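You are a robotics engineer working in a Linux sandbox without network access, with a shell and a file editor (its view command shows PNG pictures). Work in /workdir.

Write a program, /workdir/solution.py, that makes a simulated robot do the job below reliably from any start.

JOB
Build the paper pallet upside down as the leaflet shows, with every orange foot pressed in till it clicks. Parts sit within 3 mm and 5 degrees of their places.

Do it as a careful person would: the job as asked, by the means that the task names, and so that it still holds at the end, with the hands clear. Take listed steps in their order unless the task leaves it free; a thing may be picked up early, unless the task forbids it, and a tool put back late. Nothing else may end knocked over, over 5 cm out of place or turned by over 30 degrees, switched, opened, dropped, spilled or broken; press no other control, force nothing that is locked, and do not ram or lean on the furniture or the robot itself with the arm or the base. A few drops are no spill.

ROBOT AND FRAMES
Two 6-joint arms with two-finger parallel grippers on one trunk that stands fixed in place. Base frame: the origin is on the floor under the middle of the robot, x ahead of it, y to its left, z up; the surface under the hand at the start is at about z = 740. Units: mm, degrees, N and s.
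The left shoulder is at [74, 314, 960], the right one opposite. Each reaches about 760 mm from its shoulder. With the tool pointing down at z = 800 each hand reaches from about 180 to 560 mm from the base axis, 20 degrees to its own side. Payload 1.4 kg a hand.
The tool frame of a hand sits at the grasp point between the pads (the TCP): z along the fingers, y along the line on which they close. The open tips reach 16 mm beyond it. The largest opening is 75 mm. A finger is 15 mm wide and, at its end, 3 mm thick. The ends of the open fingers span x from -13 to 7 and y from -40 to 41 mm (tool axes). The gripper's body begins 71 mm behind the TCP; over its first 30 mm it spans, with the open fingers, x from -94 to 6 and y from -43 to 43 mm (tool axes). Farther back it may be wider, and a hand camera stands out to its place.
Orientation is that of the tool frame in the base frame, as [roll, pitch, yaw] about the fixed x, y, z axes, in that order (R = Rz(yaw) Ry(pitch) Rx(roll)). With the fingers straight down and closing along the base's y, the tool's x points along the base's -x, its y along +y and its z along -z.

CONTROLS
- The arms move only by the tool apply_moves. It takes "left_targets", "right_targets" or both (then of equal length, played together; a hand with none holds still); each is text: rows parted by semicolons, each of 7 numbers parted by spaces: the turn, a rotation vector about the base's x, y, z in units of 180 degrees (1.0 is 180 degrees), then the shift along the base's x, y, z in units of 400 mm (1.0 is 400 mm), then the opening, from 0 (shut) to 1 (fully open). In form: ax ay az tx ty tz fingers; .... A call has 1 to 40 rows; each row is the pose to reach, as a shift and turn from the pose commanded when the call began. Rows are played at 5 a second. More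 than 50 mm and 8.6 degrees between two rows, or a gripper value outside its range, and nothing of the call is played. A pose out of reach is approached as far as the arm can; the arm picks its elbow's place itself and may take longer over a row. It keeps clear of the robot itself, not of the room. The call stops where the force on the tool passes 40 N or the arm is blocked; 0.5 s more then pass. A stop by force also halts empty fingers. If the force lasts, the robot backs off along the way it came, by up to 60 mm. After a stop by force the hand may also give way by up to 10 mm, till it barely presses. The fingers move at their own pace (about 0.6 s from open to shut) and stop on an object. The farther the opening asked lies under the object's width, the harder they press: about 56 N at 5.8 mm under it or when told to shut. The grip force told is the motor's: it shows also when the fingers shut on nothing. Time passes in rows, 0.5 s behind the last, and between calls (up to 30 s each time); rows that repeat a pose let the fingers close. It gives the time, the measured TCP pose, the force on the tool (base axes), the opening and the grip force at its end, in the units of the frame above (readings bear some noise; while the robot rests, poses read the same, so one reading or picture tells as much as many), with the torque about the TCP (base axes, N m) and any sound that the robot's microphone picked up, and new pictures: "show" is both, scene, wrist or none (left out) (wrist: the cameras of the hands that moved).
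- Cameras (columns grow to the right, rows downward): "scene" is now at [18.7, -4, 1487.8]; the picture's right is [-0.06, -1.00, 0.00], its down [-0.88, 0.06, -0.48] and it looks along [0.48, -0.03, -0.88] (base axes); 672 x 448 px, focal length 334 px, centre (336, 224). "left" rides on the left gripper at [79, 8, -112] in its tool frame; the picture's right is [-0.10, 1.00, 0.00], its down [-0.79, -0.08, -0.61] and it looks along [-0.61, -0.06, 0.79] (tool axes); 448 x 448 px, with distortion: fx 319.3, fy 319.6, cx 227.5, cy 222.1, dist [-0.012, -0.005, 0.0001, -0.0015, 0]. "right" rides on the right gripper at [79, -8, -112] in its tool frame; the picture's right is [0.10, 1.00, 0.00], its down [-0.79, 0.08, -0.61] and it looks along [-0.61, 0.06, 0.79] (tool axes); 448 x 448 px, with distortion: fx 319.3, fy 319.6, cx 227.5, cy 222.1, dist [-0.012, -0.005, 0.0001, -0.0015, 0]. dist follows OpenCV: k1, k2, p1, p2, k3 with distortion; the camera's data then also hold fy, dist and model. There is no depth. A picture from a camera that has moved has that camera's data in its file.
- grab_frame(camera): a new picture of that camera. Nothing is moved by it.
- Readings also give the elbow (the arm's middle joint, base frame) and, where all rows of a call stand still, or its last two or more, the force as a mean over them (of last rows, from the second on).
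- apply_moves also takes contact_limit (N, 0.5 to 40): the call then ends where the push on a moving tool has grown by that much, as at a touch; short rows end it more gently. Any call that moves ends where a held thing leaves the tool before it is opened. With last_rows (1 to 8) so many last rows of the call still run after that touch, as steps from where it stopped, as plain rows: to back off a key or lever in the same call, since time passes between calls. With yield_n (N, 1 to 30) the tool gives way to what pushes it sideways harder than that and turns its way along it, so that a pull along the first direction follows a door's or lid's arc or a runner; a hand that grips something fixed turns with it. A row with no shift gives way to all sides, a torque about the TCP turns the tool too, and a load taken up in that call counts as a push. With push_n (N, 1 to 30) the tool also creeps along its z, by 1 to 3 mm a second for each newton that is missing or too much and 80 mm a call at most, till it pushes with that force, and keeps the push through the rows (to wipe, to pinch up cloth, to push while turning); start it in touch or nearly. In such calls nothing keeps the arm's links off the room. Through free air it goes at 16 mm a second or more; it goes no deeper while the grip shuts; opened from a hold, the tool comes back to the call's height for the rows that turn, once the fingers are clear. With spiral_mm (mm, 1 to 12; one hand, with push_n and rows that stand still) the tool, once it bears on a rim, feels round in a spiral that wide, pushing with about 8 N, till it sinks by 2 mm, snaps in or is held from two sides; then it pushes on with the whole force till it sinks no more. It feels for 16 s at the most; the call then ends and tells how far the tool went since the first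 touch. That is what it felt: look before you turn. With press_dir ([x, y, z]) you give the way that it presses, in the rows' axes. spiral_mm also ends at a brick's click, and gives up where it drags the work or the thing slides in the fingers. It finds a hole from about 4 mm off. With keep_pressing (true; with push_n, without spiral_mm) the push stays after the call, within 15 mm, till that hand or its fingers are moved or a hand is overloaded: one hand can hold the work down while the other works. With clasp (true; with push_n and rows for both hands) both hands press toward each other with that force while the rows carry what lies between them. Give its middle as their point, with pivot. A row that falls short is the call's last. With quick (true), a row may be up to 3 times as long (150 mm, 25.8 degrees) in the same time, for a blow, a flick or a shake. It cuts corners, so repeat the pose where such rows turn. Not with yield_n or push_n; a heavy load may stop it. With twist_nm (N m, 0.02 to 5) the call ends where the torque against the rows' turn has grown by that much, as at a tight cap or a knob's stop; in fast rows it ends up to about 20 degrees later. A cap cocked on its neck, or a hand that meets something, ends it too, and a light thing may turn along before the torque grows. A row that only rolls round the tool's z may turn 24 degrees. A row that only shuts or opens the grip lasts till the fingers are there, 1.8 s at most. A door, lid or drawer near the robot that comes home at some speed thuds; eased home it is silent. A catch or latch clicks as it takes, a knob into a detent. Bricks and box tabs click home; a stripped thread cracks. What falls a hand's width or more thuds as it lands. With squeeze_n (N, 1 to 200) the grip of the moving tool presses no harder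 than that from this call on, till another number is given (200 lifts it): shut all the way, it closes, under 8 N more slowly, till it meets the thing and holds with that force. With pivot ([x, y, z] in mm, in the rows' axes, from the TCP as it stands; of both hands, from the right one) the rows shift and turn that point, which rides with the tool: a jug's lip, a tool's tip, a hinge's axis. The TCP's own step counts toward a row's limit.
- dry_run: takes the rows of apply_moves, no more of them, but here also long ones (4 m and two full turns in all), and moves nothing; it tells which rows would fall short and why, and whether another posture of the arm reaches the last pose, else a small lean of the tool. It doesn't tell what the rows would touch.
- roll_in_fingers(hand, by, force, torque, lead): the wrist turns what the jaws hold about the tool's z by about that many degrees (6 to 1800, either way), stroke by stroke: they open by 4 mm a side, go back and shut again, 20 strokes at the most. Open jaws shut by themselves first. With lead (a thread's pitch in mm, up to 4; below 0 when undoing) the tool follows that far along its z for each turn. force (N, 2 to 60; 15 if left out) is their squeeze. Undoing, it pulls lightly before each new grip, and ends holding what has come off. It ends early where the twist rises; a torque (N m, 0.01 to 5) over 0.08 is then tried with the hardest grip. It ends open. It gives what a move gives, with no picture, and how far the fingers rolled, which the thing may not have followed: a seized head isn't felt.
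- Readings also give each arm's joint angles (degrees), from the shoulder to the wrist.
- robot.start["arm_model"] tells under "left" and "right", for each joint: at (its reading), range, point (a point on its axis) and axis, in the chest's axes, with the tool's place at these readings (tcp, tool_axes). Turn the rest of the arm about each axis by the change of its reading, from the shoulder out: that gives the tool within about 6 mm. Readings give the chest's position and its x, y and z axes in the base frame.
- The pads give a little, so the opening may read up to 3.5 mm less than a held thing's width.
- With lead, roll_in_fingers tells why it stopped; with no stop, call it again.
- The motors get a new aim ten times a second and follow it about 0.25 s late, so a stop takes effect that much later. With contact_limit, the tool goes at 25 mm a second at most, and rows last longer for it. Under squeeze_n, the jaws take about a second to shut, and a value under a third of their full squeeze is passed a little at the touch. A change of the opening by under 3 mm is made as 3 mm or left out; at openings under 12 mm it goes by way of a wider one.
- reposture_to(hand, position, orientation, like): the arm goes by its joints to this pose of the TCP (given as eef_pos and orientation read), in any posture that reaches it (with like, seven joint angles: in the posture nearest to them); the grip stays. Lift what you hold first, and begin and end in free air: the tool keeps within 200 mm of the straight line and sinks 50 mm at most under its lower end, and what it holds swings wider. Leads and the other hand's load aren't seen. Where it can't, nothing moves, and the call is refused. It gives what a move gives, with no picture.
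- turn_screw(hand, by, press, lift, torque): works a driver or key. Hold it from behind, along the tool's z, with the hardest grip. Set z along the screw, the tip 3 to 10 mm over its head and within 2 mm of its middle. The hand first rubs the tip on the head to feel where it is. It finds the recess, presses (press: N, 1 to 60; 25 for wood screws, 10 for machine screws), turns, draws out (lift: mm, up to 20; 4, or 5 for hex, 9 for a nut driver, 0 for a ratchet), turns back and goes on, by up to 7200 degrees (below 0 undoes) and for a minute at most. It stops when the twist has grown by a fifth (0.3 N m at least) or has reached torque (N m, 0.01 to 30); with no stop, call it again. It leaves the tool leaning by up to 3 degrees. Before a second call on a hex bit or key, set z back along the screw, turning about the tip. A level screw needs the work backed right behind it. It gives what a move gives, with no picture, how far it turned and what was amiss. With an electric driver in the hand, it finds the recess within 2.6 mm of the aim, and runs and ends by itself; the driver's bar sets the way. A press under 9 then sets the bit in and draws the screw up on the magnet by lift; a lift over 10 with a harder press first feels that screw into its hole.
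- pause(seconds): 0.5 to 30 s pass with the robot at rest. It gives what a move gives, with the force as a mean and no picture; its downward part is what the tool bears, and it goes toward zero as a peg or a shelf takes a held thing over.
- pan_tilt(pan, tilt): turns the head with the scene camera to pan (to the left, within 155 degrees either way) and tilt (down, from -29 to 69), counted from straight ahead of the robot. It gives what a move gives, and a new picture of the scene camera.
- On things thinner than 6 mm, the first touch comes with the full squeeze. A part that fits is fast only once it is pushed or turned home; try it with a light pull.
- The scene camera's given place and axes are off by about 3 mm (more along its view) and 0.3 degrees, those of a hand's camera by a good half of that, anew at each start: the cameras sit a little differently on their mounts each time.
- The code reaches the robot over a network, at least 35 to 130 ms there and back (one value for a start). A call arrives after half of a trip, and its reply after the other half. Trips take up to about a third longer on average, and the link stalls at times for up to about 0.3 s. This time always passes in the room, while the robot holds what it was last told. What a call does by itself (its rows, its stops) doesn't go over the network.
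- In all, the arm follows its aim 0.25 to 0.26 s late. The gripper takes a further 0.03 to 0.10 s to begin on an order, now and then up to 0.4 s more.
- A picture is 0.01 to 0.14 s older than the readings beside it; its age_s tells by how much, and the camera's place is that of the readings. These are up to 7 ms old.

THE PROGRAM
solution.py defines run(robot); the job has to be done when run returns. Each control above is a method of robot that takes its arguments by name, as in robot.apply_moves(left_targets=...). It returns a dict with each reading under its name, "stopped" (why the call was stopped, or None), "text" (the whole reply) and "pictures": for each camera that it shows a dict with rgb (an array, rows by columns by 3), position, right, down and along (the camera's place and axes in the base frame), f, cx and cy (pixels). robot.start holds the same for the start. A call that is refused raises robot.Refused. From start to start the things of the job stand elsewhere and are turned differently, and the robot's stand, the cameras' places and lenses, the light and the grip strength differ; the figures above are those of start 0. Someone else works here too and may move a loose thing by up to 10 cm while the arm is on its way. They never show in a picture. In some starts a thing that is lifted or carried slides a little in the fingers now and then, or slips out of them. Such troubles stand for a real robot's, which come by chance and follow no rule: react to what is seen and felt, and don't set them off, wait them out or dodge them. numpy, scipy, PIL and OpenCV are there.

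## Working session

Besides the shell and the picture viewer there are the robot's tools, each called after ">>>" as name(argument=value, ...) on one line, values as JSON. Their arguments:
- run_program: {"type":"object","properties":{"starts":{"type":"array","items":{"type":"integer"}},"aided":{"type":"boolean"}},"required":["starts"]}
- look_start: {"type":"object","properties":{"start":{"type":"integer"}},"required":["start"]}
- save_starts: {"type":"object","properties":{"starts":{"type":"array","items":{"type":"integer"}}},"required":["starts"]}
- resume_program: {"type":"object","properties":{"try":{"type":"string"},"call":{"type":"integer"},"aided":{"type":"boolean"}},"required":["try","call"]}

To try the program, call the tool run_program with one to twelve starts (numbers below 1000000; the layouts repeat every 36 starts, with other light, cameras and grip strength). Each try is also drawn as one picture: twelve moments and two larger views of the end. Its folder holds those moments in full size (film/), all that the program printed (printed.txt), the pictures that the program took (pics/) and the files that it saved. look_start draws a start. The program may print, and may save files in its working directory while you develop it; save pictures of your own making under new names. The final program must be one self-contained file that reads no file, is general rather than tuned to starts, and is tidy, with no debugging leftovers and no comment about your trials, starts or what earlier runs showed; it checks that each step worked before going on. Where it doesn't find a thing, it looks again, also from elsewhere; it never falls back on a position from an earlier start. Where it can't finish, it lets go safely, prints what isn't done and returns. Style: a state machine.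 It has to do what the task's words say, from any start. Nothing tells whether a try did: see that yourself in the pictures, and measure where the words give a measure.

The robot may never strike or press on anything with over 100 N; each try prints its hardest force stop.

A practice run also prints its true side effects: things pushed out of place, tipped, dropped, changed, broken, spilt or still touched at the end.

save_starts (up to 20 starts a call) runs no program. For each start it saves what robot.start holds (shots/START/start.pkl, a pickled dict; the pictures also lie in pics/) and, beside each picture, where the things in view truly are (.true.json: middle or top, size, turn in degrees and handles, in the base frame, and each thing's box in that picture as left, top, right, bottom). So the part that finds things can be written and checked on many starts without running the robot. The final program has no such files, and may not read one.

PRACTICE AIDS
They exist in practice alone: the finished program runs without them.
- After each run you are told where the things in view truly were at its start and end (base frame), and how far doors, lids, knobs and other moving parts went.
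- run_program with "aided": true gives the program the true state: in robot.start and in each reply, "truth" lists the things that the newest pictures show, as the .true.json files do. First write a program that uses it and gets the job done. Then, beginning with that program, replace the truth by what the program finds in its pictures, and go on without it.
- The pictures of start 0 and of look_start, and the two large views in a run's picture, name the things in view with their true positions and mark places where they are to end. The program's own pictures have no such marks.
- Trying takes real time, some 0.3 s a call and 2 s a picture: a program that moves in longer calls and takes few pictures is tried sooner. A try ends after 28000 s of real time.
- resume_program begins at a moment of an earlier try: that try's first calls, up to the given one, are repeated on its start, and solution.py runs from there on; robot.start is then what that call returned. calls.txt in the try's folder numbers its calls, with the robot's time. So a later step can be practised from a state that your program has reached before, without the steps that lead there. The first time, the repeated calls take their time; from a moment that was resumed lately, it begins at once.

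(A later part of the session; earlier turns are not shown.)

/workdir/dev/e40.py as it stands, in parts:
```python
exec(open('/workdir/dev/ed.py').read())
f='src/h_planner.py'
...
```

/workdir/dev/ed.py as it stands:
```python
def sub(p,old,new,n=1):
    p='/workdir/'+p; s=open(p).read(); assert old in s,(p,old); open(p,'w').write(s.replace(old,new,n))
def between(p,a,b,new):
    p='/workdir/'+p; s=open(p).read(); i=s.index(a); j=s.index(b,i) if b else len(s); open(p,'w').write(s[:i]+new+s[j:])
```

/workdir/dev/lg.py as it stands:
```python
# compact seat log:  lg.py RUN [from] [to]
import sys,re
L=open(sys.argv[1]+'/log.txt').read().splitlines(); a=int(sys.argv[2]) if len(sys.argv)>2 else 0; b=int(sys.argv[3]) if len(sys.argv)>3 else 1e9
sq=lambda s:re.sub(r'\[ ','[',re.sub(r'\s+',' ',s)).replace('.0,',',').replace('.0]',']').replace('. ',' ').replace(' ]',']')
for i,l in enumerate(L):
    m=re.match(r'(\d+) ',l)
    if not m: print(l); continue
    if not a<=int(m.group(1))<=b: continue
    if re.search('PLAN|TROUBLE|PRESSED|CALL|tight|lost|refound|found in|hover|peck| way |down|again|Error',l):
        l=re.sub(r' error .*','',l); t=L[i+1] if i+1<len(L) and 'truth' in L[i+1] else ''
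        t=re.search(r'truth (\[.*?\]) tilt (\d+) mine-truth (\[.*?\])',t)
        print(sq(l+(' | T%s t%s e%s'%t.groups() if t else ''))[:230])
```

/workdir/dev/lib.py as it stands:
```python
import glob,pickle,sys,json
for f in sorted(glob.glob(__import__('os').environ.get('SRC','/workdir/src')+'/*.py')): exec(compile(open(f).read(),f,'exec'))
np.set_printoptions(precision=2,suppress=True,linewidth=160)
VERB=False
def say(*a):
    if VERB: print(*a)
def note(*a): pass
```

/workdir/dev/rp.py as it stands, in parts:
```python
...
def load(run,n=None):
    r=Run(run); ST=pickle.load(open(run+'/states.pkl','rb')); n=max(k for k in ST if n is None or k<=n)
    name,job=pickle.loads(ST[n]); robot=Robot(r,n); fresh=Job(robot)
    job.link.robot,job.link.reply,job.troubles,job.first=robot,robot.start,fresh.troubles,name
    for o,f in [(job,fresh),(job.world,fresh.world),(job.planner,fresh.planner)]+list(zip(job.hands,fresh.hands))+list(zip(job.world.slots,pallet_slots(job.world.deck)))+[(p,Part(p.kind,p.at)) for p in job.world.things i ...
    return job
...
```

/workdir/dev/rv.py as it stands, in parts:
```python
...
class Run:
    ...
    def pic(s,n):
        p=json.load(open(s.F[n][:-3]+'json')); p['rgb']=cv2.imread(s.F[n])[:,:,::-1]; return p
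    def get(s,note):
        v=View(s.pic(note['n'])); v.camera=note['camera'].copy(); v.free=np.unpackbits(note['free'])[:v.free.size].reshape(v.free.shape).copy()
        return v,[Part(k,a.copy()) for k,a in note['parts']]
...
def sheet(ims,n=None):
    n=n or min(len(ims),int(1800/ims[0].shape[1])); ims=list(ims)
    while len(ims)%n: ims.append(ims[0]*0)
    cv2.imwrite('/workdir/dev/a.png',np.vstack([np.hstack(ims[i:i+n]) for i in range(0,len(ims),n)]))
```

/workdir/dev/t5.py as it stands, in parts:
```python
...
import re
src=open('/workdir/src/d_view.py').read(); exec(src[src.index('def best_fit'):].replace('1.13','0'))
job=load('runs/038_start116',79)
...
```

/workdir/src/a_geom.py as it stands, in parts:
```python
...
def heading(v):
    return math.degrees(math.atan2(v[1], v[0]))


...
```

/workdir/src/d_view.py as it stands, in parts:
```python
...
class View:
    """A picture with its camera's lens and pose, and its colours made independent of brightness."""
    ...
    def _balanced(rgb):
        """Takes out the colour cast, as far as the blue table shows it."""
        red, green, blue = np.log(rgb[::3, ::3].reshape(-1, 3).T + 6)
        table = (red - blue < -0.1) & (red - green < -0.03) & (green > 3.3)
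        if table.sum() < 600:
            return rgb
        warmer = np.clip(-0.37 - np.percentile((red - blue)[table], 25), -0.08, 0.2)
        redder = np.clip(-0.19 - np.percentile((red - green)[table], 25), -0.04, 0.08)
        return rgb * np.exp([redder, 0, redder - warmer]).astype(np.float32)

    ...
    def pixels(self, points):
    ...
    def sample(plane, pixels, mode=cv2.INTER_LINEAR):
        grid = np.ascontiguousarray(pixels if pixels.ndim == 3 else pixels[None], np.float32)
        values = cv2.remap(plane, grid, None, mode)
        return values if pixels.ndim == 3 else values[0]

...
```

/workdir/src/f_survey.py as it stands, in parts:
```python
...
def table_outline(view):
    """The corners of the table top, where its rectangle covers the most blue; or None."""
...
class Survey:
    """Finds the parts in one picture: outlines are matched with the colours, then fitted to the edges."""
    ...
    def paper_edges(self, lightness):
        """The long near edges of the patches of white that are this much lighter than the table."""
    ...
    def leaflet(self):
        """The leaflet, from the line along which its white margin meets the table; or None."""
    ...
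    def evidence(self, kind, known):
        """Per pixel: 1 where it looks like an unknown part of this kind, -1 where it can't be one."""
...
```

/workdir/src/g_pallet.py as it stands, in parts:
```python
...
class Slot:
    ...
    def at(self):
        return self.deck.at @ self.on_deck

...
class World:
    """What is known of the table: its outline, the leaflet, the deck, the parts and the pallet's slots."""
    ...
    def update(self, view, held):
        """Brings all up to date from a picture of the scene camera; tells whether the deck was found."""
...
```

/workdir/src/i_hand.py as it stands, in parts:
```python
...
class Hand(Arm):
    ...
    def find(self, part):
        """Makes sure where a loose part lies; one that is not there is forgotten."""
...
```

View /workdir/dev/a.png

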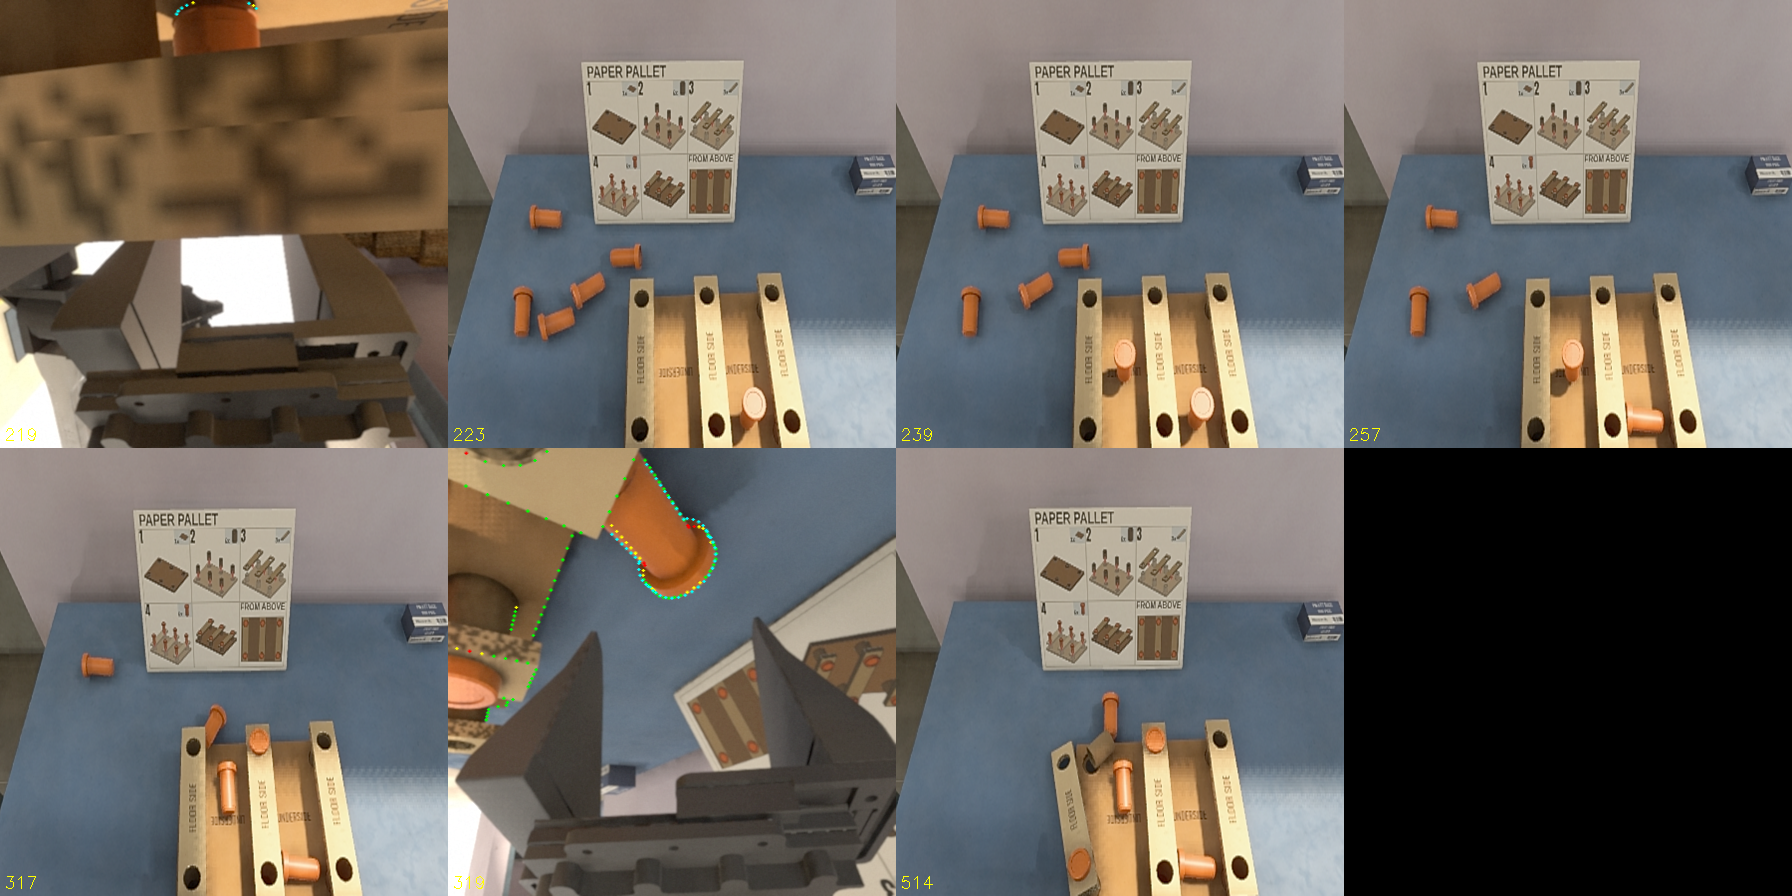

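```bash
cd /workdir && python dev/lg.py runs/042_start200 205 240 | cut -c1-150; awk '$1>=216 && $1<=223' runs/042_start200/log.txt | grep -v "fit " | cut -c1-220;  grep "found foot\|found in\|lost\|PLAN\|== search" runs/042_start206/log.txt | awk '$1>=250' | cut -c1-120 | head -40
```

```text
205 PLAN foot left [298.4 223.5 761] -> [248.5 -168.4 801] a35 l-66 s0 k0 3.0
213 == set_down
219 down [2.5 1.4 2.1 2.3 -1.3 -0] 1.4
223 lost foot [251 -166.9 801] [51.] [30.]
223 PLAN foot left [426.5 299.9 761] -> [334 -5.9 801] a35 l30 s0 k0 3.6
231 == set_down
235 down [1.1 -0.1 1.2 0.4 -1 -0.3] 0.9
239 lost foot [335.1 -6 801] [52.] [31.]
239 PLAN foot right [571.9 133.5 761] -> [248.8 -169.2 801] a35 l30 s0 k0 4.1
217    look IMPLAUSIBLE  [ 0.  0.  0. -0. -0.  0.]
219    look IMPLAUSIBLE  [ 0.  0.  0. -0.  0. -0.]
219    down [ 2.5  1.4  2.1  2.3 -1.3 -0. ] 1.4
221 == survey
223 deck 1.2423911253508209 0.6612903225806451
223 lost foot [ 251.  -166.9  801. ] [51.] [30.]
223    world [333.0, -87.0, 750.0] -88.0 [3.2 1.1] missing [0, 0, 1] bad []
223 == plan
223 PLAN foot left [426.5 299.9 761. ] -> [334.   -5.9 801. ]  a35 l30 s0 k0 3.6
223 == sight
253 PLAN foot left [411.8 134.6 761. ] -> [440. 300. 761.]  a8 l84 s0 k0 0.8
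271 lost foot [456.6 301.2 761.4] [76.] [9.]
271 == search
279 found foot [629.2 194.1 761. ] [ 0.9 -0.3  0.1] 0.7
282 found foot [463.1 265.8 761. ] [0.2 1.  0.1] 0.59
283 PLAN foot left [463.1 265.8 761. ] -> [544.4  31.3 829. ] slot a35 l-54 s0 k0 1.7
290 PLAN foot left [439.6 265.8 761. ] -> [ 324.  -128.1  829. ] slot a35 l-48 s0 k0 2.4
299 lost foot [441.3 265.8 761. ] [80.] [27.]
299 PLAN foot left [629.2 194.1 761. ] -> [440. 300. 761.]  a-14 l-108 s6 k0 1.5
315 found foot [388.4 185.1 761. ] [-0.9  0.4  0.1] 0.75
315 PLAN foot left [439.6 297.5 761.4] -> [544.4  31.3 829. ] slot a35 l-54 s0 k0 1.9
337 PLAN foot left [388.4 185.1 761. ] -> [440. 300. 761.]  a35 l84 s0 k0 0.5
353 found foot [340.1 347.9 761. ] [-0.4  0.9  0.1] 0.63
353 PLAN foot left [340.1 347.9 761. ] -> [ 324.1 -127.8  829. ] slot a35 l-48 s0 k0 1.2
375 PLAN foot left [438.9 309.4 761.4] -> [343.7 -47.6 801. ]  a35 l30 s0 k0 3.9
391 PLAN foot right [354.  -43.3 801. ] -> [323.9  32.4 829. ] slot a35 l-12 s0 k0 0.2
411 == search
426 found foot [539.2 315.2 761. ] [-0.3  0.9  0.1] 0.9
427 PLAN foot left [539.2 315.2 761. ] -> [ 544.3 -127.7  829. ] slot a35 l-48 s0 k0 1.4
453 == search
477 == search
```

```bash
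cd /workdir && python dev/ov.py runs/042_start206 4,271,282 1.3; grep "found \|missing" runs/042_start206/log.txt | head -16 | cut -c1-120; cat > dev/q2.py <<'EOF'
exec(open('/workdir/dev/rv.py').read())
r=Run('runs/042_start206'); p=r.pic(4); v=View(p); a=p['rgb']
for t in r.C[3][2]['truth']:
    x,y=v.pixels(np.array(t['centre'])+[0,0,8]).round().astype(int); print(t['name'],a[y,x],v.rgb[y,x].round(),v.redness[y,x].round(2),v.warmth[y,x].round(2))
x,y=v.pixels(np.array([700,-200,740])).round().astype(int); print(a[y,x],v.rgb[y,x])
EOF
python dev/q2.py
```

```text
4 found foot [411.7 136.1 761. ] [-0.8 -0.5  0.1] 0.77
4 found foot [680.6 396.5 761. ] [-1.   0.2  0.1] 0.76
4 found runner [ 476.9 -515.   748. ] [0. 0. 1.] 0.85
4 found runner [ 395.6 -386.5  748. ] [0. 0. 1.] 0.83
4 found runner [ 500.  -649.4  748. ] [0. 0. 1.] 0.85
4 found core [239.3 252.2 770. ] [0. 0. 1.] 0.68
4 found core [353.4 236.8 770. ] [0. 0. 1.] 0.67
4 found core [448.8 423.9 770. ] [0. 0. 1.] 0.64
4 found core [555.7 123.  770. ] [0. 0. 1.] 0.61
4 found core [605.3 289.1 770. ] [0. 0. 1.] 0.58
4 found core [235.5   8.9 770. ] [0. 0. 1.] 0.57
4    world [435.0, -126.0, 750.0] -90.0 [-0.4  0.4] missing [0, 0, 4] bad []
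20    found [-1.1 -0.3  0.   0.   0.   0. ] gap 8.1
41    world [435.0, -126.0, 750.0] -90.0 [-1.5  0.5] missing [0, 0, 4] bad []
43    found [ 0.3 -0.2  0.   0.   0.   0. ] gap 8.1
60    world [435.0, -126.0, 750.0] -90.0 [-0.4  0.5] missing [0, 0, 4] bad []
pallet deck [144 133  94] [155. 132.  83.] 0.15 0.59
pallet core [28 32 35] [39. 41. 38.] -0.04 0.02
pallet core [126 130 113] [121. 116.  89.] 0.04 0.29
pallet core [83 85 68] [91. 86. 61.] 0.05 0.37
pallet core [24 37 47] [25. 36. 40.] -0.31 -0.41
pallet core [77 78 64] [85. 79. 57.] 0.06 0.36
pallet core [103 104  81] [114. 106.  75.] 0.07 0.39
pallet runner [133 141 117] [149. 146. 108.] 0.02 0.31
pallet runner [125 138 111] [154. 155. 114.] -0.01 0.29
pallet runner [130 141 116] [151. 151. 112.] 0.0 0.29
pallet foot [199 122  54] [214. 122.  47.] 0.54 1.41
pallet foot [206 144  92] [222. 142.  80.] 0.43 0.97
pallet foot [188 122  65] [206. 124.  60.] 0.49 1.17
pallet foot [195 131  76] [212. 131.  67.] 0.47 1.09
pallet foot [195 128  71] [211. 128.  63.] 0.48 1.15
pallet foot [165 101  48] [179. 101.  43.] 0.55 1.32
[ 76 120 172] [ 82.19 120.46 151.84]
```

View /workdir/dev/a.png

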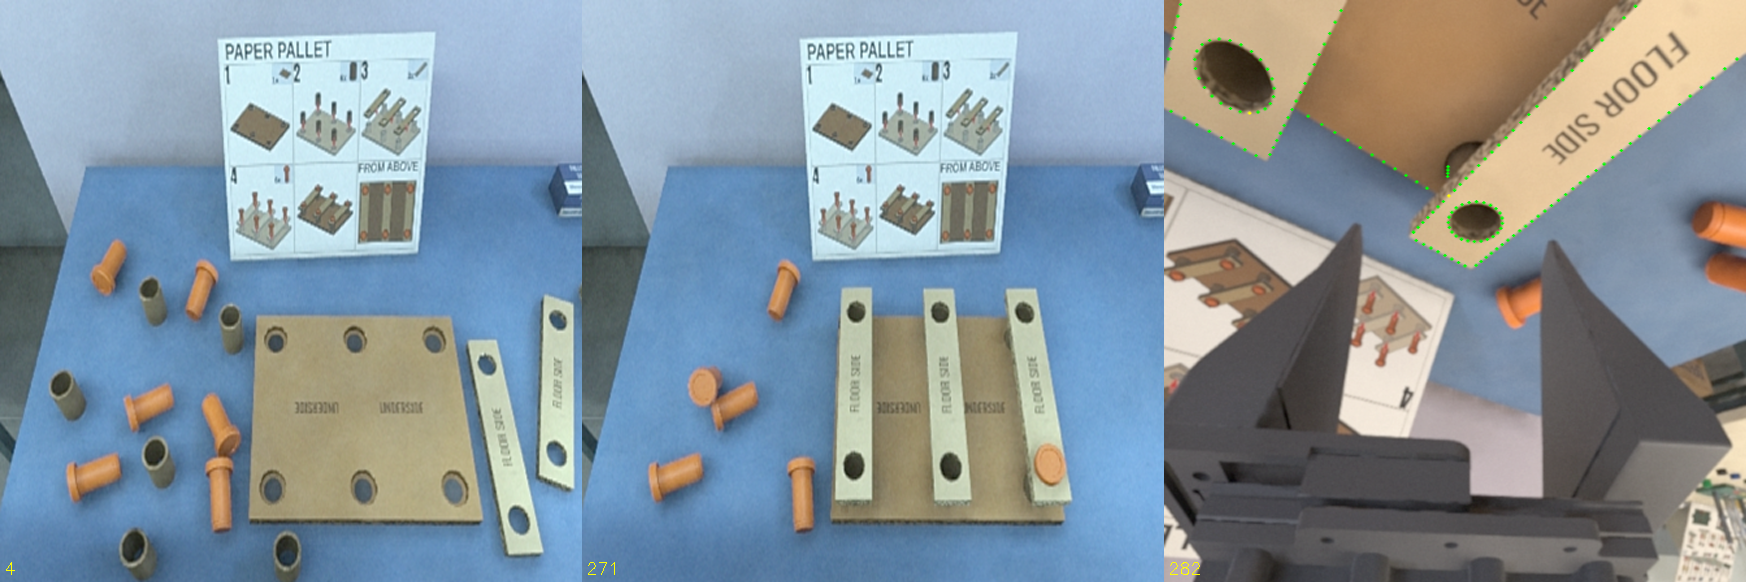

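>>> save_starts(starts=[211,212,213,214,215,216,217,218,219,220,221,222,223,224,225,226,227,228,229,230])

```text
shots/211: start.pkl, pics/000_scene.true.json, pics/000_right.true.json, pics/000_left.true.json
shots/212: start.pkl, pics/000_scene.true.json, pics/000_right.true.json, pics/000_left.true.json
shots/213: start.pkl, pics/000_scene.true.json, pics/000_right.true.json, pics/000_left.true.json
shots/214: start.pkl, pics/000_scene.true.json, pics/000_right.true.json, pics/000_left.true.json
shots/215: start.pkl, pics/000_scene.true.json, pics/000_right.true.json, pics/000_left.true.json
shots/216: start.pkl, pics/000_scene.true.json, pics/000_right.true.json, pics/000_left.true.json
shots/217: start.pkl, pics/000_scene.true.json, pics/000_right.true.json, pics/000_left.true.json
shots/218: start.pkl, pics/000_scene.true.json, pics/000_right.true.json, pics/000_left.true.json
shots/219: start.pkl, pics/000_scene.true.json, pics/000_right.true.json, pics/000_left.true.json
shots/220: start.pkl, pics/000_scene.true.json, pics/000_right.true.json, pics/000_left.true.json
shots/221: start.pkl, pics/000_scene.true.json, pics/000_right.true.json, pics/000_left.true.json
shots/222: start.pkl, pics/000_scene.true.json, pics/000_right.true.json, pics/000_left.true.json
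shots/223: start.pkl, pics/000_scene.true.json, pics/000_right.true.json, pics/000_left.true.json
shots/224: start.pkl, pics/000_scene.true.json, pics/000_right.true.json, pics/000_left.true.json
shots/225: start.pkl, pics/000_scene.true.json, pics/000_right.true.json, pics/000_left.true.json
shots/226: start.pkl, pics/000_scene.true.json, pics/000_right.true.json, pics/000_left.true.json
shots/227: start.pkl, pics/000_scene.true.json, pics/000_right.true.json, pics/000_left.true.json
shots/228: start.pkl, pics/000_scene.true.json, pics/000_right.true.json, pics/000_left.true.json
shots/229: start.pkl, pics/000_scene.true.json, pics/000_right.true.json, pics/000_left.true.json
shots/230: start.pkl, pics/000_scene.true.json, pics/000_right.true.json, pics/000_left.true.json
```

```bash
cd /workdir && ls shots | wc -l; ls shots/211 shots/211/pics; ls data; python -c "
import pickle; D=pickle.load(open('data/scenes.pkl','rb')); print(len(D), sorted(D)[:80], D[3].keys())"
```

```text
136
shots/211:
pics
start.pkl

shots/211/pics:
000_left.json
000_left.png
000_left.true.json
000_right.json
000_right.png
000_right.true.json
000_scene.json
000_scene.png
000_scene.true.json
r6.pkl
scenes.pkl
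stretch.pkl
swing.pkl
worlds.pkl
36 [0, 1, 2, 3, 4, 5, 6, 7, 8, 9, 10, 11, 12, 13, 14, 15, 16, 17, 18, 19, 20, 21, 22, 23, 24, 25, 26, 27, 28, 29, 30, 31, 32, 33, 34, 35] dict_keys(['tag', 'cam', 'pic', 'truth', 'n', 'tool', 'read', 'width'])
```

>>> save_starts(starts=[231,232,233,234,235,236,237,238,239,240,241,242,243,244,245,246,247,248,249,250])

```text
shots/231: start.pkl, pics/000_scene.true.json, pics/000_right.true.json, pics/000_left.true.json
shots/232: start.pkl, pics/000_scene.true.json, pics/000_right.true.json, pics/000_left.true.json
shots/233: start.pkl, pics/000_scene.true.json, pics/000_right.true.json, pics/000_left.true.json
shots/234: start.pkl, pics/000_scene.true.json, pics/000_right.true.json, pics/000_left.true.json
shots/235: start.pkl, pics/000_scene.true.json, pics/000_right.true.json, pics/000_left.true.json
shots/236: start.pkl, pics/000_scene.true.json, pics/000_right.true.json, pics/000_left.true.json
shots/237: start.pkl, pics/000_scene.true.json, pics/000_right.true.json, pics/000_left.true.json
shots/238: start.pkl, pics/000_scene.true.json, pics/000_right.true.json, pics/000_left.true.json
shots/239: start.pkl, pics/000_scene.true.json, pics/000_right.true.json, pics/000_left.true.json
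shots/240: start.pkl, pics/000_scene.true.json, pics/000_right.true.json, pics/000_left.true.json
shots/241: start.pkl, pics/000_scene.true.json, pics/000_right.true.json, pics/000_left.true.json
shots/242: start.pkl, pics/000_scene.true.json, pics/000_right.true.json, pics/000_left.true.json
shots/243: start.pkl, pics/000_scene.true.json, pics/000_right.true.json, pics/000_left.true.json
shots/244: start.pkl, pics/000_scene.true.json, pics/000_right.true.json, pics/000_left.true.json
shots/245: start.pkl, pics/000_scene.true.json, pics/000_right.true.json, pics/000_left.true.json
shots/246: start.pkl, pics/000_scene.true.json, pics/000_right.true.json, pics/000_left.true.json
shots/247: start.pkl, pics/000_scene.true.json, pics/000_right.true.json, pics/000_left.true.json
shots/248: start.pkl, pics/000_scene.true.json, pics/000_right.true.json, pics/000_left.true.json
shots/249: start.pkl, pics/000_scene.true.json, pics/000_right.true.json, pics/000_left.true.json
shots/250: start.pkl, pics/000_scene.true.json, pics/000_right.true.json, pics/000_left.true.json
```

>>> save_starts(starts=[251,252,253,254,255,256,257,258,259,260,261,262,263,264,265,266,267,268,269,270])

```text
shots/251: start.pkl, pics/000_scene.true.json, pics/000_right.true.json, pics/000_left.true.json
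shots/252: start.pkl, pics/000_scene.true.json, pics/000_right.true.json, pics/000_left.true.json
shots/253: start.pkl, pics/000_scene.true.json, pics/000_right.true.json, pics/000_left.true.json
shots/254: start.pkl, pics/000_scene.true.json, pics/000_right.true.json, pics/000_left.true.json
shots/255: start.pkl, pics/000_scene.true.json, pics/000_right.true.json, pics/000_left.true.json
shots/256: start.pkl, pics/000_scene.true.json, pics/000_right.true.json, pics/000_left.true.json
shots/257: start.pkl, pics/000_scene.true.json, pics/000_right.true.json, pics/000_left.true.json
shots/258: start.pkl, pics/000_scene.true.json, pics/000_right.true.json, pics/000_left.true.json
shots/259: start.pkl, pics/000_scene.true.json, pics/000_right.true.json, pics/000_left.true.json
shots/260: start.pkl, pics/000_scene.true.json, pics/000_right.true.json, pics/000_left.true.json
shots/261: start.pkl, pics/000_scene.true.json, pics/000_right.true.json, pics/000_left.true.json
shots/262: start.pkl, pics/000_scene.true.json, pics/000_right.true.json, pics/000_left.true.json
shots/263: start.pkl, pics/000_scene.true.json, pics/000_right.true.json, pics/000_left.true.json
shots/264: start.pkl, pics/000_scene.true.json, pics/000_right.true.json, pics/000_left.true.json
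shots/265: start.pkl, pics/000_scene.true.json, pics/000_right.true.json, pics/000_left.true.json
shots/266: start.pkl, pics/000_scene.true.json, pics/000_right.true.json, pics/000_left.true.json
shots/267: start.pkl, pics/000_scene.true.json, pics/000_right.true.json, pics/000_left.true.json
shots/268: start.pkl, pics/000_scene.true.json, pics/000_right.true.json, pics/000_left.true.json
shots/269: start.pkl, pics/000_scene.true.json, pics/000_right.true.json, pics/000_left.true.json
shots/270: start.pkl, pics/000_scene.true.json, pics/000_right.true.json, pics/000_left.true.json
```

>>> save_starts(starts=[271,272,273,274,275,276,277,278,279,280,281,282,283,284,285,286,287,288,289,290])

```text
shots/271: start.pkl, pics/000_scene.true.json, pics/000_right.true.json, pics/000_left.true.json
shots/272: start.pkl, pics/000_scene.true.json, pics/000_right.true.json, pics/000_left.true.json
shots/273: start.pkl, pics/000_scene.true.json, pics/000_right.true.json, pics/000_left.true.json
shots/274: start.pkl, pics/000_scene.true.json, pics/000_right.true.json, pics/000_left.true.json
shots/275: start.pkl, pics/000_scene.true.json, pics/000_right.true.json, pics/000_left.true.json
shots/276: start.pkl, pics/000_scene.true.json, pics/000_right.true.json, pics/000_left.true.json
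shots/277: start.pkl, pics/000_scene.true.json, pics/000_right.true.json, pics/000_left.true.json
shots/278: start.pkl, pics/000_scene.true.json, pics/000_right.true.json, pics/000_left.true.json
shots/279: start.pkl, pics/000_scene.true.json, pics/000_right.true.json, pics/000_left.true.json
shots/280: start.pkl, pics/000_scene.true.json, pics/000_right.true.json, pics/000_left.true.json
shots/281: start.pkl, pics/000_scene.true.json, pics/000_right.true.json, pics/000_left.true.json
shots/282: start.pkl, pics/000_scene.true.json, pics/000_right.true.json, pics/000_left.true.json
shots/283: start.pkl, pics/000_scene.true.json, pics/000_right.true.json, pics/000_left.true.json
shots/284: start.pkl, pics/000_scene.true.json, pics/000_right.true.json, pics/000_left.true.json
shots/285: start.pkl, pics/000_scene.true.json, pics/000_right.true.json, pics/000_left.true.json
shots/286: start.pkl, pics/000_scene.true.json, pics/000_right.true.json, pics/000_left.true.json
shots/287: start.pkl, pics/000_scene.true.json, pics/000_right.true.json, pics/000_left.true.json
shots/288: start.pkl, pics/000_scene.true.json, pics/000_right.true.json, pics/000_left.true.json
shots/289: start.pkl, pics/000_scene.true.json, pics/000_right.true.json, pics/000_left.true.json
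shots/290: start.pkl, pics/000_scene.true.json, pics/000_right.true.json, pics/000_left.true.json
```

>>> save_starts(starts=[291,292,293,294,295,296,297,298,299,300,301,302,303,304,305,306,307,308,309,310])

```text
shots/291: start.pkl, pics/000_scene.true.json, pics/000_right.true.json, pics/000_left.true.json
shots/292: start.pkl, pics/000_scene.true.json, pics/000_right.true.json, pics/000_left.true.json
shots/293: start.pkl, pics/000_scene.true.json, pics/000_right.true.json, pics/000_left.true.json
shots/294: start.pkl, pics/000_scene.true.json, pics/000_right.true.json, pics/000_left.true.json
shots/295: start.pkl, pics/000_scene.true.json, pics/000_right.true.json, pics/000_left.true.json
shots/296: start.pkl, pics/000_scene.true.json, pics/000_right.true.json, pics/000_left.true.json
shots/297: start.pkl, pics/000_scene.true.json, pics/000_right.true.json, pics/000_left.true.json
shots/298: start.pkl, pics/000_scene.true.json, pics/000_right.true.json, pics/000_left.true.json
shots/299: start.pkl, pics/000_scene.true.json, pics/000_right.true.json, pics/000_left.true.json
shots/300: start.pkl, pics/000_scene.true.json, pics/000_right.true.json, pics/000_left.true.json
shots/301: start.pkl, pics/000_scene.true.json, pics/000_right.true.json, pics/000_left.true.json
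shots/302: start.pkl, pics/000_scene.true.json, pics/000_right.true.json, pics/000_left.true.json
shots/303: start.pkl, pics/000_scene.true.json, pics/000_right.true.json, pics/000_left.true.json
shots/304: start.pkl, pics/000_scene.true.json, pics/000_right.true.json, pics/000_left.true.json
shots/305: start.pkl, pics/000_scene.true.json, pics/000_right.true.json, pics/000_left.true.json
shots/306: start.pkl, pics/000_scene.true.json, pics/000_right.true.json, pics/000_left.true.json
shots/307: start.pkl, pics/000_scene.true.json, pics/000_right.true.json, pics/000_left.true.json
shots/308: start.pkl, pics/000_scene.true.json, pics/000_right.true.json, pics/000_left.true.json
shots/309: start.pkl, pics/000_scene.true.json, pics/000_right.true.json, pics/000_left.true.json
shots/310: start.pkl, pics/000_scene.true.json, pics/000_right.true.json, pics/000_left.true.json
```

>>> save_starts(starts=[311,312,313,314,315,316,317,318,319,320,321,322,323,324,325,326,327,328,329,330])

```text
shots/311: start.pkl, pics/000_scene.true.json, pics/000_right.true.json, pics/000_left.true.json
shots/312: start.pkl, pics/000_scene.true.json, pics/000_right.true.json, pics/000_left.true.json
shots/313: start.pkl, pics/000_scene.true.json, pics/000_right.true.json, pics/000_left.true.json
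shots/314: start.pkl, pics/000_scene.true.json, pics/000_right.true.json, pics/000_left.true.json
shots/315: start.pkl, pics/000_scene.true.json, pics/000_right.true.json, pics/000_left.true.json
shots/316: start.pkl, pics/000_scene.true.json, pics/000_right.true.json, pics/000_left.true.json
shots/317: start.pkl, pics/000_scene.true.json, pics/000_right.true.json, pics/000_left.true.json
shots/318: start.pkl, pics/000_scene.true.json, pics/000_right.true.json, pics/000_left.true.json
shots/319: start.pkl, pics/000_scene.true.json, pics/000_right.true.json, pics/000_left.true.json
shots/320: start.pkl, pics/000_scene.true.json, pics/000_right.true.json, pics/000_left.true.json
shots/321: start.pkl, pics/000_scene.true.json, pics/000_right.true.json, pics/000_left.true.json
shots/322: start.pkl, pics/000_scene.true.json, pics/000_right.true.json, pics/000_left.true.json
shots/323: start.pkl, pics/000_scene.true.json, pics/000_right.true.json, pics/000_left.true.json
shots/324: start.pkl, pics/000_scene.true.json, pics/000_right.true.json, pics/000_left.true.json
shots/325: start.pkl, pics/000_scene.true.json, pics/000_right.true.json, pics/000_left.true.json
shots/326: start.pkl, pics/000_scene.true.json, pics/000_right.true.json, pics/000_left.true.json
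shots/327: start.pkl, pics/000_scene.true.json, pics/000_right.true.json, pics/000_left.true.json
shots/328: start.pkl, pics/000_scene.true.json, pics/000_right.true.json, pics/000_left.true.json
shots/329: start.pkl, pics/000_scene.true.json, pics/000_right.true.json, pics/000_left.true.json
shots/330: start.pkl, pics/000_scene.true.json, pics/000_right.true.json, pics/000_left.true.json
```

```bash
cd /workdir && ls shots | wc -l && cat > dev/c1.py <<'EOF'
# raw colours of table, deck, feet, runners in all saved scene pictures
exec(open('/workdir/dev/rv.py').read())
import os
def pics():
    for d in sorted(glob.glob('shots/*'),key=lambda d:int(d[6:])):
        p=json.load(open(d+'/pics/000_scene.json')); p['rgb']=cv2.imread(d+'/pics/000_scene.png')[:,:,::-1]
        t=json.load(open(d+'/pics/000_scene.true.json')); yield 's'+d[6:],p,t
    seen=set()
    for run in sorted(glob.glob('runs/0[2-9]*_*')):
        if not os.path.exists(run+'/notes.pkl') or run.split('start')[1] in seen: continue
        r=Run(run)
        if len(r.C)>3 and r.C[2][0]=='pan_tilt' and r.C[3][2].get('truth'): seen.add(run.split('start')[1]); yield 'r'+run.split('start')[1],r.pic(4),r.C[3][2]['truth']
if __name__=='__main__':
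    out=[]
    for name,p,truth in pics():
        if isinstance(truth,dict): truth=truth.get('things') or list(truth.values())[0]
        v=View(p); L=np.log(cv2.GaussianBlur(p['rgb'].astype(np.float32),(0,0),.6)+6)
        red,green,blue=L[::3,::3].reshape(-1,3).T
        table=(red-blue<-0.1)&(red-green<-0.03)&(green>3.3)
        row=[np.percentile((red-green)[table],25),np.percentile((red-blue)[table],25),table.sum()]
        def med(P):
            c=v.sample(L,v.pixels(np.array(P,float))); c=c[(c[:,0]-c[:,2]>0.1)&(c[:,0]<5.4)]
            return [np.median(c[:,0]-c[:,1]),np.median(c[:,0]-c[:,2]),np.median(c[:,1])] if len(c)>2 else [np.nan]*3
        d=[t for t in truth if 'deck' in t['name']]
        row+=med([np.array(d[0]['centre'])+[x,y,10] for x in range(-100,101,20) for y in range(-100,101,20)]) if d else [np.nan]*3
        row+=med([np.array(t['centre'])+[x,y,5] for t in truth if 'foot' in t['name'] for x in (-8,0,8) for y in (-8,0,8)])
        out.append((name,row))
    pickle.dump(out,open('data/colours.pkl','wb'))
    A=np.array([r for _,r in out]); ok=np.isfinite(A).all(1); print(len(A),ok.sum())
    for i,n in enumerate('tRG tRB tN dRG dRB dG fRG fRB fG'.split()): print(n,np.percentile(A[ok,i],[0,1,5,25,50,75,95,99,100]))
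    for t,d in ((0,3),(1,4),(0,6),(1,7)): k=np.polyfit(A[ok,t],A[ok,d],1); print(t,d,k,np.std(A[ok,d]),np.std(A[ok,d]-np.polyval(k,A[ok,t])),np.std(A[ok,d]-A[ok,t]))
    for i in np.argsort(np.where(ok,A[:,3],9))[:10]: print(out[i][0],A[i])
    for i in np.argsort(-np.where(ok,A[:,3],-9))[:6]: print(out[i][0],A[i])
EOF
python dev/c1.py
```

```text
236
329 327
tRG [-0.41 -0.26 -0.25 -0.21 -0.19 -0.16 -0.13 -0.12 -0.1 ]
tRB [-0.71 -0.52 -0.49 -0.42 -0.37 -0.33 -0.28 -0.23 -0.2 ]
tN [ 2087.    2301.04  2565.2   3188.5   3965.    4871.5   6695.5   7703.08 27648.  ]
dRG [0.04 0.07 0.11 0.27 0.31 0.34 0.38 0.4  0.41]
dRB [0.13 0.17 0.22 0.64 0.74 0.81 0.89 0.94 0.98]
dG [3.74 3.9  4.05 4.42 4.57 4.7  4.86 4.95 5.05]
fRG [0.08 0.1  0.26 0.65 0.68 0.7  0.74 0.77 0.77]
fRB [0.13 0.17 0.44 1.3  1.4  1.46 1.56 1.62 1.68]
fG [3.88 3.94 4.13 4.4  4.49 4.58 4.67 4.72 4.84]
0 3 [0.44 0.37] 0.08149936678960037 0.0799412006714784 0.08254961939945778
1 4 [0.19 0.74] 0.20641673573681915 0.20604515711102755 0.21311315154228555
0 6 [0.04 0.66] 0.13073650568958126 0.1307269111742428 0.1352960546569787
1 7 [-0.03  1.31] 0.29112274302965196 0.2911135418007005 0.2992077339583294
s122 [  -0.22   -0.38 3131.      0.04    0.14    4.29    0.65    1.45    4.69]
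s194 [  -0.19   -0.36 3140.      0.06    0.13    4.16    0.68    1.41    4.59]
s198 [  -0.2    -0.36 4352.      0.07    0.16    3.87    0.69    1.46    4.43]
s230 [  -0.21   -0.4  3266.      0.07    0.19    3.74    0.66    1.34    4.27]
r206 [   -0.41    -0.71 27648.       0.07     0.38     4.94     0.43     1.02     4.84]
s172 [  -0.19   -0.37 3455.      0.08    0.19    3.91    0.24    0.43    4.06]
s256 [  -0.18   -0.36 4077.      0.09    0.17    4.19    0.46    0.76    4.38]
s260 [  -0.17   -0.33 2955.      0.09    0.18    4.15    0.12    0.19    4.  ]
s152 [  -0.2    -0.38 2861.      0.09    0.23    4.42    0.08    0.15    4.26]
s323 [  -0.18   -0.33 3213.      0.09    0.2     4.26    0.68    1.4     4.6 ]
r109 [  -0.11   -0.26 6731.      0.41    0.94    4.66    0.76    1.56    4.58]
r0 [  -0.12   -0.28 5852.      0.41    0.92    4.52    0.77    1.58    4.41]
r204 [  -0.12   -0.23 4009.      0.41    0.98    4.58    0.77    1.66    4.46]
s239 [  -0.12   -0.2  2568.      0.41    0.95    4.51    0.21    0.39    3.94]
r135 [  -0.13   -0.26 3313.      0.4     0.92    4.55    0.76    1.54    4.47]
s279 [  -0.12   -0.21 2772.      0.4     0.95    4.7     0.17    0.33    4.14]
```

```bash
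cd /workdir && cat > dev/c2.py <<'EOF'
exec(open('/workdir/dev/rv.py').read())
def cast(f):
    L=np.log(cv2.GaussianBlur(cv2.imread(f)[:,:,::-1].astype(np.float32),(0,0),.6)+6)
    red,green,blue=L[::3,::3].reshape(-1,3).T
    table=(red-blue<-0.1)&(red-green<-0.03)&(green>3.3)
    return [np.percentile((red-green)[table],25),np.percentile((red-blue)[table],25)] if table.sum()>600 else [np.nan]*2
for cam in ('left','right'):
    A=np.array([cast(f) for f in glob.glob('shots/*/pics/000_%s.png'%cam)]); print(cam,np.isnan(A[:,0]).sum(),np.nanpercentile(A,[0,1,5,50,95,99,100],axis=0).T.round(2).tolist())
for run in ('042_start206','042_start116','042_start200','042_start204','042_start205'):
    for cam in ('scene','left','right'):
        fs=sorted(glob.glob('runs/%s/pics/*_%s.png'%(run,cam))); A=np.array([cast(f) for f in fs])
        print(run,cam,len(fs),np.isnan(A[:,0]).sum(),A[0],np.nanpercentile(A,[0,5,50,95,100],axis=0).T.round(2).tolist())
EOF
python dev/c2.py; python -c "
import cv2,numpy as np,glob
fs=sorted(glob.glob('runs/042_start206/pics/*_scene.png'))
cv2.imwrite('dev/a.png',np.hstack([cv2.imread(f) for f in (fs[0],fs[2])]))"
```

```text
left 0 [[-0.43, -0.28, -0.24, -0.19, -0.12, -0.09, -0.07], [-0.69, -0.56, -0.48, -0.37, -0.26, -0.2, -0.2]]
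right 0 [[-0.28, -0.26, -0.25, -0.18, -0.13, -0.12, -0.08], [-0.55, -0.52, -0.48, -0.36, -0.26, -0.23, -0.19]]
042_start206 scene 49 0 [-0.25 -0.41] [[-0.43, -0.43, -0.43, -0.41, -0.25], [-0.76, -0.76, -0.75, -0.71, -0.41]]
042_start206 left 106 0 [-0.21 -0.42] [[-0.22, -0.22, -0.2, -0.18, -0.17], [-0.45, -0.44, -0.42, -0.37, -0.36]]
042_start206 right 76 5 [-0.18 -0.39] [[-0.21, -0.2, -0.19, -0.17, -0.16], [-0.45, -0.43, -0.4, -0.35, -0.34]]
042_start116 scene 47 0 [-0.17 -0.34] [[-0.17, -0.17, -0.17, -0.16, -0.16], [-0.34, -0.33, -0.33, -0.32, -0.32]]
042_start116 left 75 3 [-0.17 -0.34] [[-0.18, -0.18, -0.15, -0.14, -0.13], [-0.36, -0.35, -0.31, -0.28, -0.26]]
042_start116 right 59 3 [-0.17 -0.34] [[-0.18, -0.17, -0.14, -0.09, -0.09], [-0.36, -0.34, -0.28, -0.17, -0.16]]
042_start200 scene 45 0 [-0.19 -0.35] [[-0.21, -0.2, -0.2, -0.2, -0.19], [-0.37, -0.37, -0.37, -0.36, -0.35]]
042_start200 left 125 12 [-0.17 -0.31] [[-0.18, -0.18, -0.17, -0.15, -0.13], [-0.34, -0.32, -0.31, -0.28, -0.25]]
042_start200 right 58 3 [-0.13 -0.25] [[-0.15, -0.14, -0.13, -0.1, -0.09], [-0.28, -0.27, -0.25, -0.21, -0.18]]
042_start204 scene 39 0 [-0.12 -0.22] [[-0.13, -0.13, -0.12, -0.12, -0.12], [-0.24, -0.24, -0.23, -0.23, -0.22]]
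042_start204 left 28 4 [-0.18 -0.33] [[-0.18, -0.17, -0.16, -0.09, -0.08], [-0.34, -0.33, -0.32, -0.15, -0.15]]
042_start204 right 37 1 [-0.14 -0.27] [[-0.16, -0.15, -0.12, -0.09, -0.08], [-0.31, -0.29, -0.24, -0.15, -0.13]]
042_start205 scene 28 0 [-0.25 -0.49] [[-0.26, -0.26, -0.26, -0.25, -0.25], [-0.51, -0.5, -0.5, -0.5, -0.49]]
042_start205 left 131 0 [-0.19 -0.41] [[-0.21, -0.21, -0.2, -0.18, -0.18], [-0.47, -0.46, -0.42, -0.39, -0.38]]
042_start205 right 52 5 [-0.18 -0.38] [[-0.2, -0.2, -0.19, -0.17, -0.16], [-0.43, -0.43, -0.41, -0.36, -0.36]]
```

View /workdir/dev/a.png

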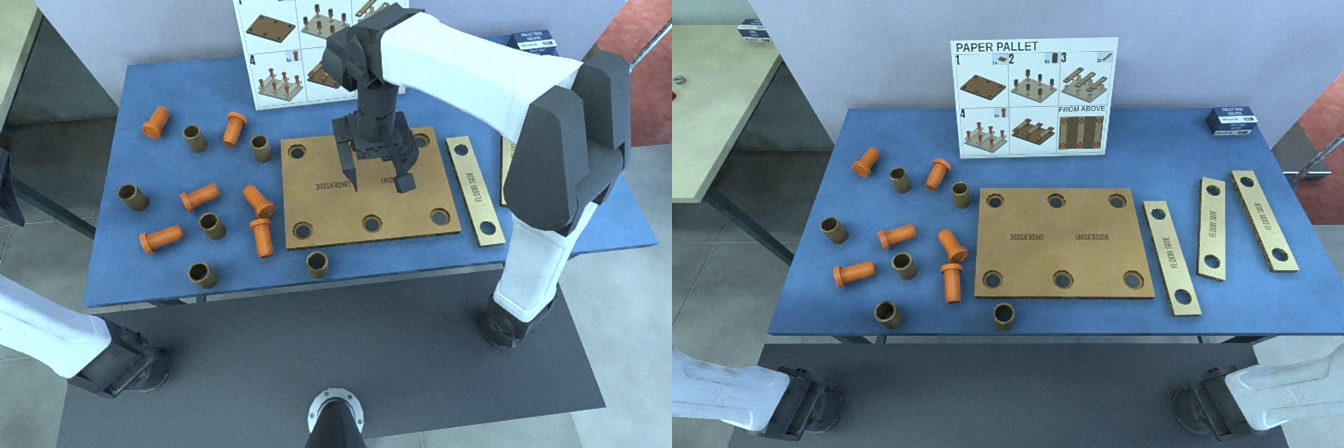

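```bash
cd /workdir && cat > dev/e1.py <<'EOF'
exec(open('/workdir/dev/ed.py').read())
sub('src/d_view.py','''        table = (red - blue < -0.1) & (red - green < -0.03) & (green > 3.3)
''','''        table = (red - blue < min(np.percentile(red - blue, 3) + 0.3, -0.1)) & (red - green < -0.03) & (green > 3.3)
''')
sub('src/d_view.py','-0.08, 0.2)','-0.12, 0.45)')
sub('src/d_view.py','-0.04, 0.08)','-0.06, 0.3)')
EOF
python dev/e1.py; cat > dev/q2.py <<'EOF'
exec(open('/workdir/dev/rv.py').read())
r=Run('runs/042_start204'); ims=[]
for n in (4,6):
    v=View(r.pic(n)); o=table_outline(v); s=Survey(v,o); lf=s.leaflet(); print(n,o[:,:2].round().tolist(),lf.place,heading(lf.at[:3,0]))
    for l in (0.3,0.1,-0.1,-0.3): print('  ',l,[(a[:2].round().tolist(),b[:2].round().tolist()) for a,b in s.paper_edges(l)])
    ev=s.evidence('deck',[lf]); d=s.find('deck',[lf]); print(d and d.place,s.last)
    ims.append(np.clip(127+127*ev,0,255).astype(np.uint8))
sheet(ims)
w=World(); VERB=True; w.update(View(Run('runs/042_start206').pic(4)),[])
EOF
python dev/q2.py | cut -c1-200
```

```text
4 [[930.0, 620.0], [930.0, -680.0], [210.0, -680.0], [210.0, 620.0]] [749.11  38.01 870.44] -2.930909499326165
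   0.3 [([688.0, 270.0], [665.0, -186.0])]
   0.1 [([680.0, 269.0], [665.0, -186.0])]
   -0.1 [([677.0, 268.0], [665.0, -186.0])]
   -0.3 [([680.0, 272.0], [665.0, -186.0])]
[443.32 -54.97 750.  ] 0.9243432092802606
6 [[930.0, 610.0], [930.0, -690.0], [210.0, -690.0], [210.0, 610.0]] [746.14  44.21 870.44] -1.6464345611893492
   0.3 [([680.0, 269.0], [667.0, -176.0])]
   0.1 [([681.0, 272.0], [663.0, -175.0])]
   -0.1 [([675.0, 264.0], [658.0, -56.0])]
   -0.3 [([677.0, 272.0], [656.0, -41.0])]
[443.2  -54.95 750.  ] 0.9351525663419534
deck 0.003778863044544778 1.0
found foot [412.36 136.59 761.  ] [-0.83 -0.55  0.1 ] 0.95
found foot [681.01 396.22 761.  ] [-0.96  0.26  0.1 ] 0.94
found foot [315.85 126.08 761.  ] [0.99 0.13 0.1 ] 0.92
found foot [341.77 351.29 761.  ] [-0.35  0.93  0.1 ] 0.9
found foot [629.21 195.61 761.  ] [ 0.94 -0.32  0.1 ] 0.91
found foot [439.99 270.15 761.  ] [-0.43  0.9   0.1 ] 0.87
found runner [ 476.78 -514.98  748.  ] [0. 0. 1.] 0.92
found runner [ 395.54 -386.5   748.  ] [0. 0. 1.] 0.89
found runner [ 499.9  -649.36  748.  ] [0. 0. 1.] 0.93
found core [239.49 252.03 770.  ] [0. 0. 1.] 0.87
found core [352.87 236.44 770.  ] [0. 0. 1.] 0.91
found core [447.96 422.86 770.  ] [0. 0. 1.] 0.85
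found core [603.75 288.11 770.  ] [0. 0. 1.] 0.83
found core [554.11 122.15 770.  ] [0. 0. 1.] 0.89
found core [235.76   8.76 770.  ] [0. 0. 1.] 0.84
```

View /workdir/dev/a.png

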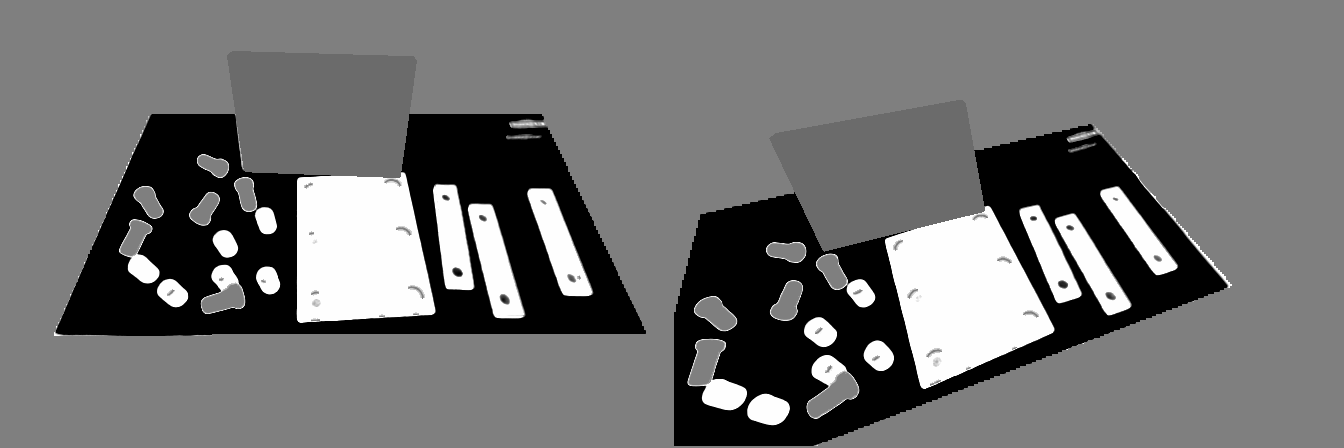

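```bash
cd /workdir && sed -i '$d' dev/q2.py && SRC=/tmp/src_old python dev/q2.py | cut -c1-200; cat > dev/q5.py <<'EOF'
exec(open('/workdir/dev/rp.py').read())
job=load('runs/042_start204',42); w=job.world
print(w.leaflet.at.round(2), w.leaflet.solids)
EOF
python dev/q5.py
```

```text
4 [[941.0, 604.0], [918.0, -696.0], [198.0, -683.0], [221.0, 617.0]] [499.12  30.96 870.44] -51.39253757493522
   0.3 [([688.0, 270.0], [227.0, -93.0])]
   0.1 [([680.0, 269.0], [227.0, -93.0])]
   -0.1 [([677.0, 268.0], [227.0, -93.0]), ([201.0, -483.0], [196.0, -685.0])]
   -0.3 [([216.0, -110.0], [220.0, -368.0]), ([201.0, -478.0], [196.0, -685.0])]
None 0.52
6 [[930.0, 610.0], [930.0, -690.0], [210.0, -690.0], [210.0, 610.0]] [498.06  29.74 870.44] -51.23656048009264
   0.3 [([680.0, 269.0], [225.0, -96.0])]
   0.1 [([676.0, 269.0], [225.0, -96.0])]
   -0.1 [([676.0, 269.0], [225.0, -96.0])]
   -0.3 [([218.0, -105.0], [214.0, -362.0])]
[443.4  -54.88 750.  ] 0.6898226121609862
[[  0.58   0.78   0.24 498.06]
 [ -0.72   0.63  -0.3   29.74]
 [ -0.39   0.     0.92 870.44]
 [  0.     0.     0.     1.  ]] [(array([ 20. , 225. , 153.5]), 0.0, False)]
```

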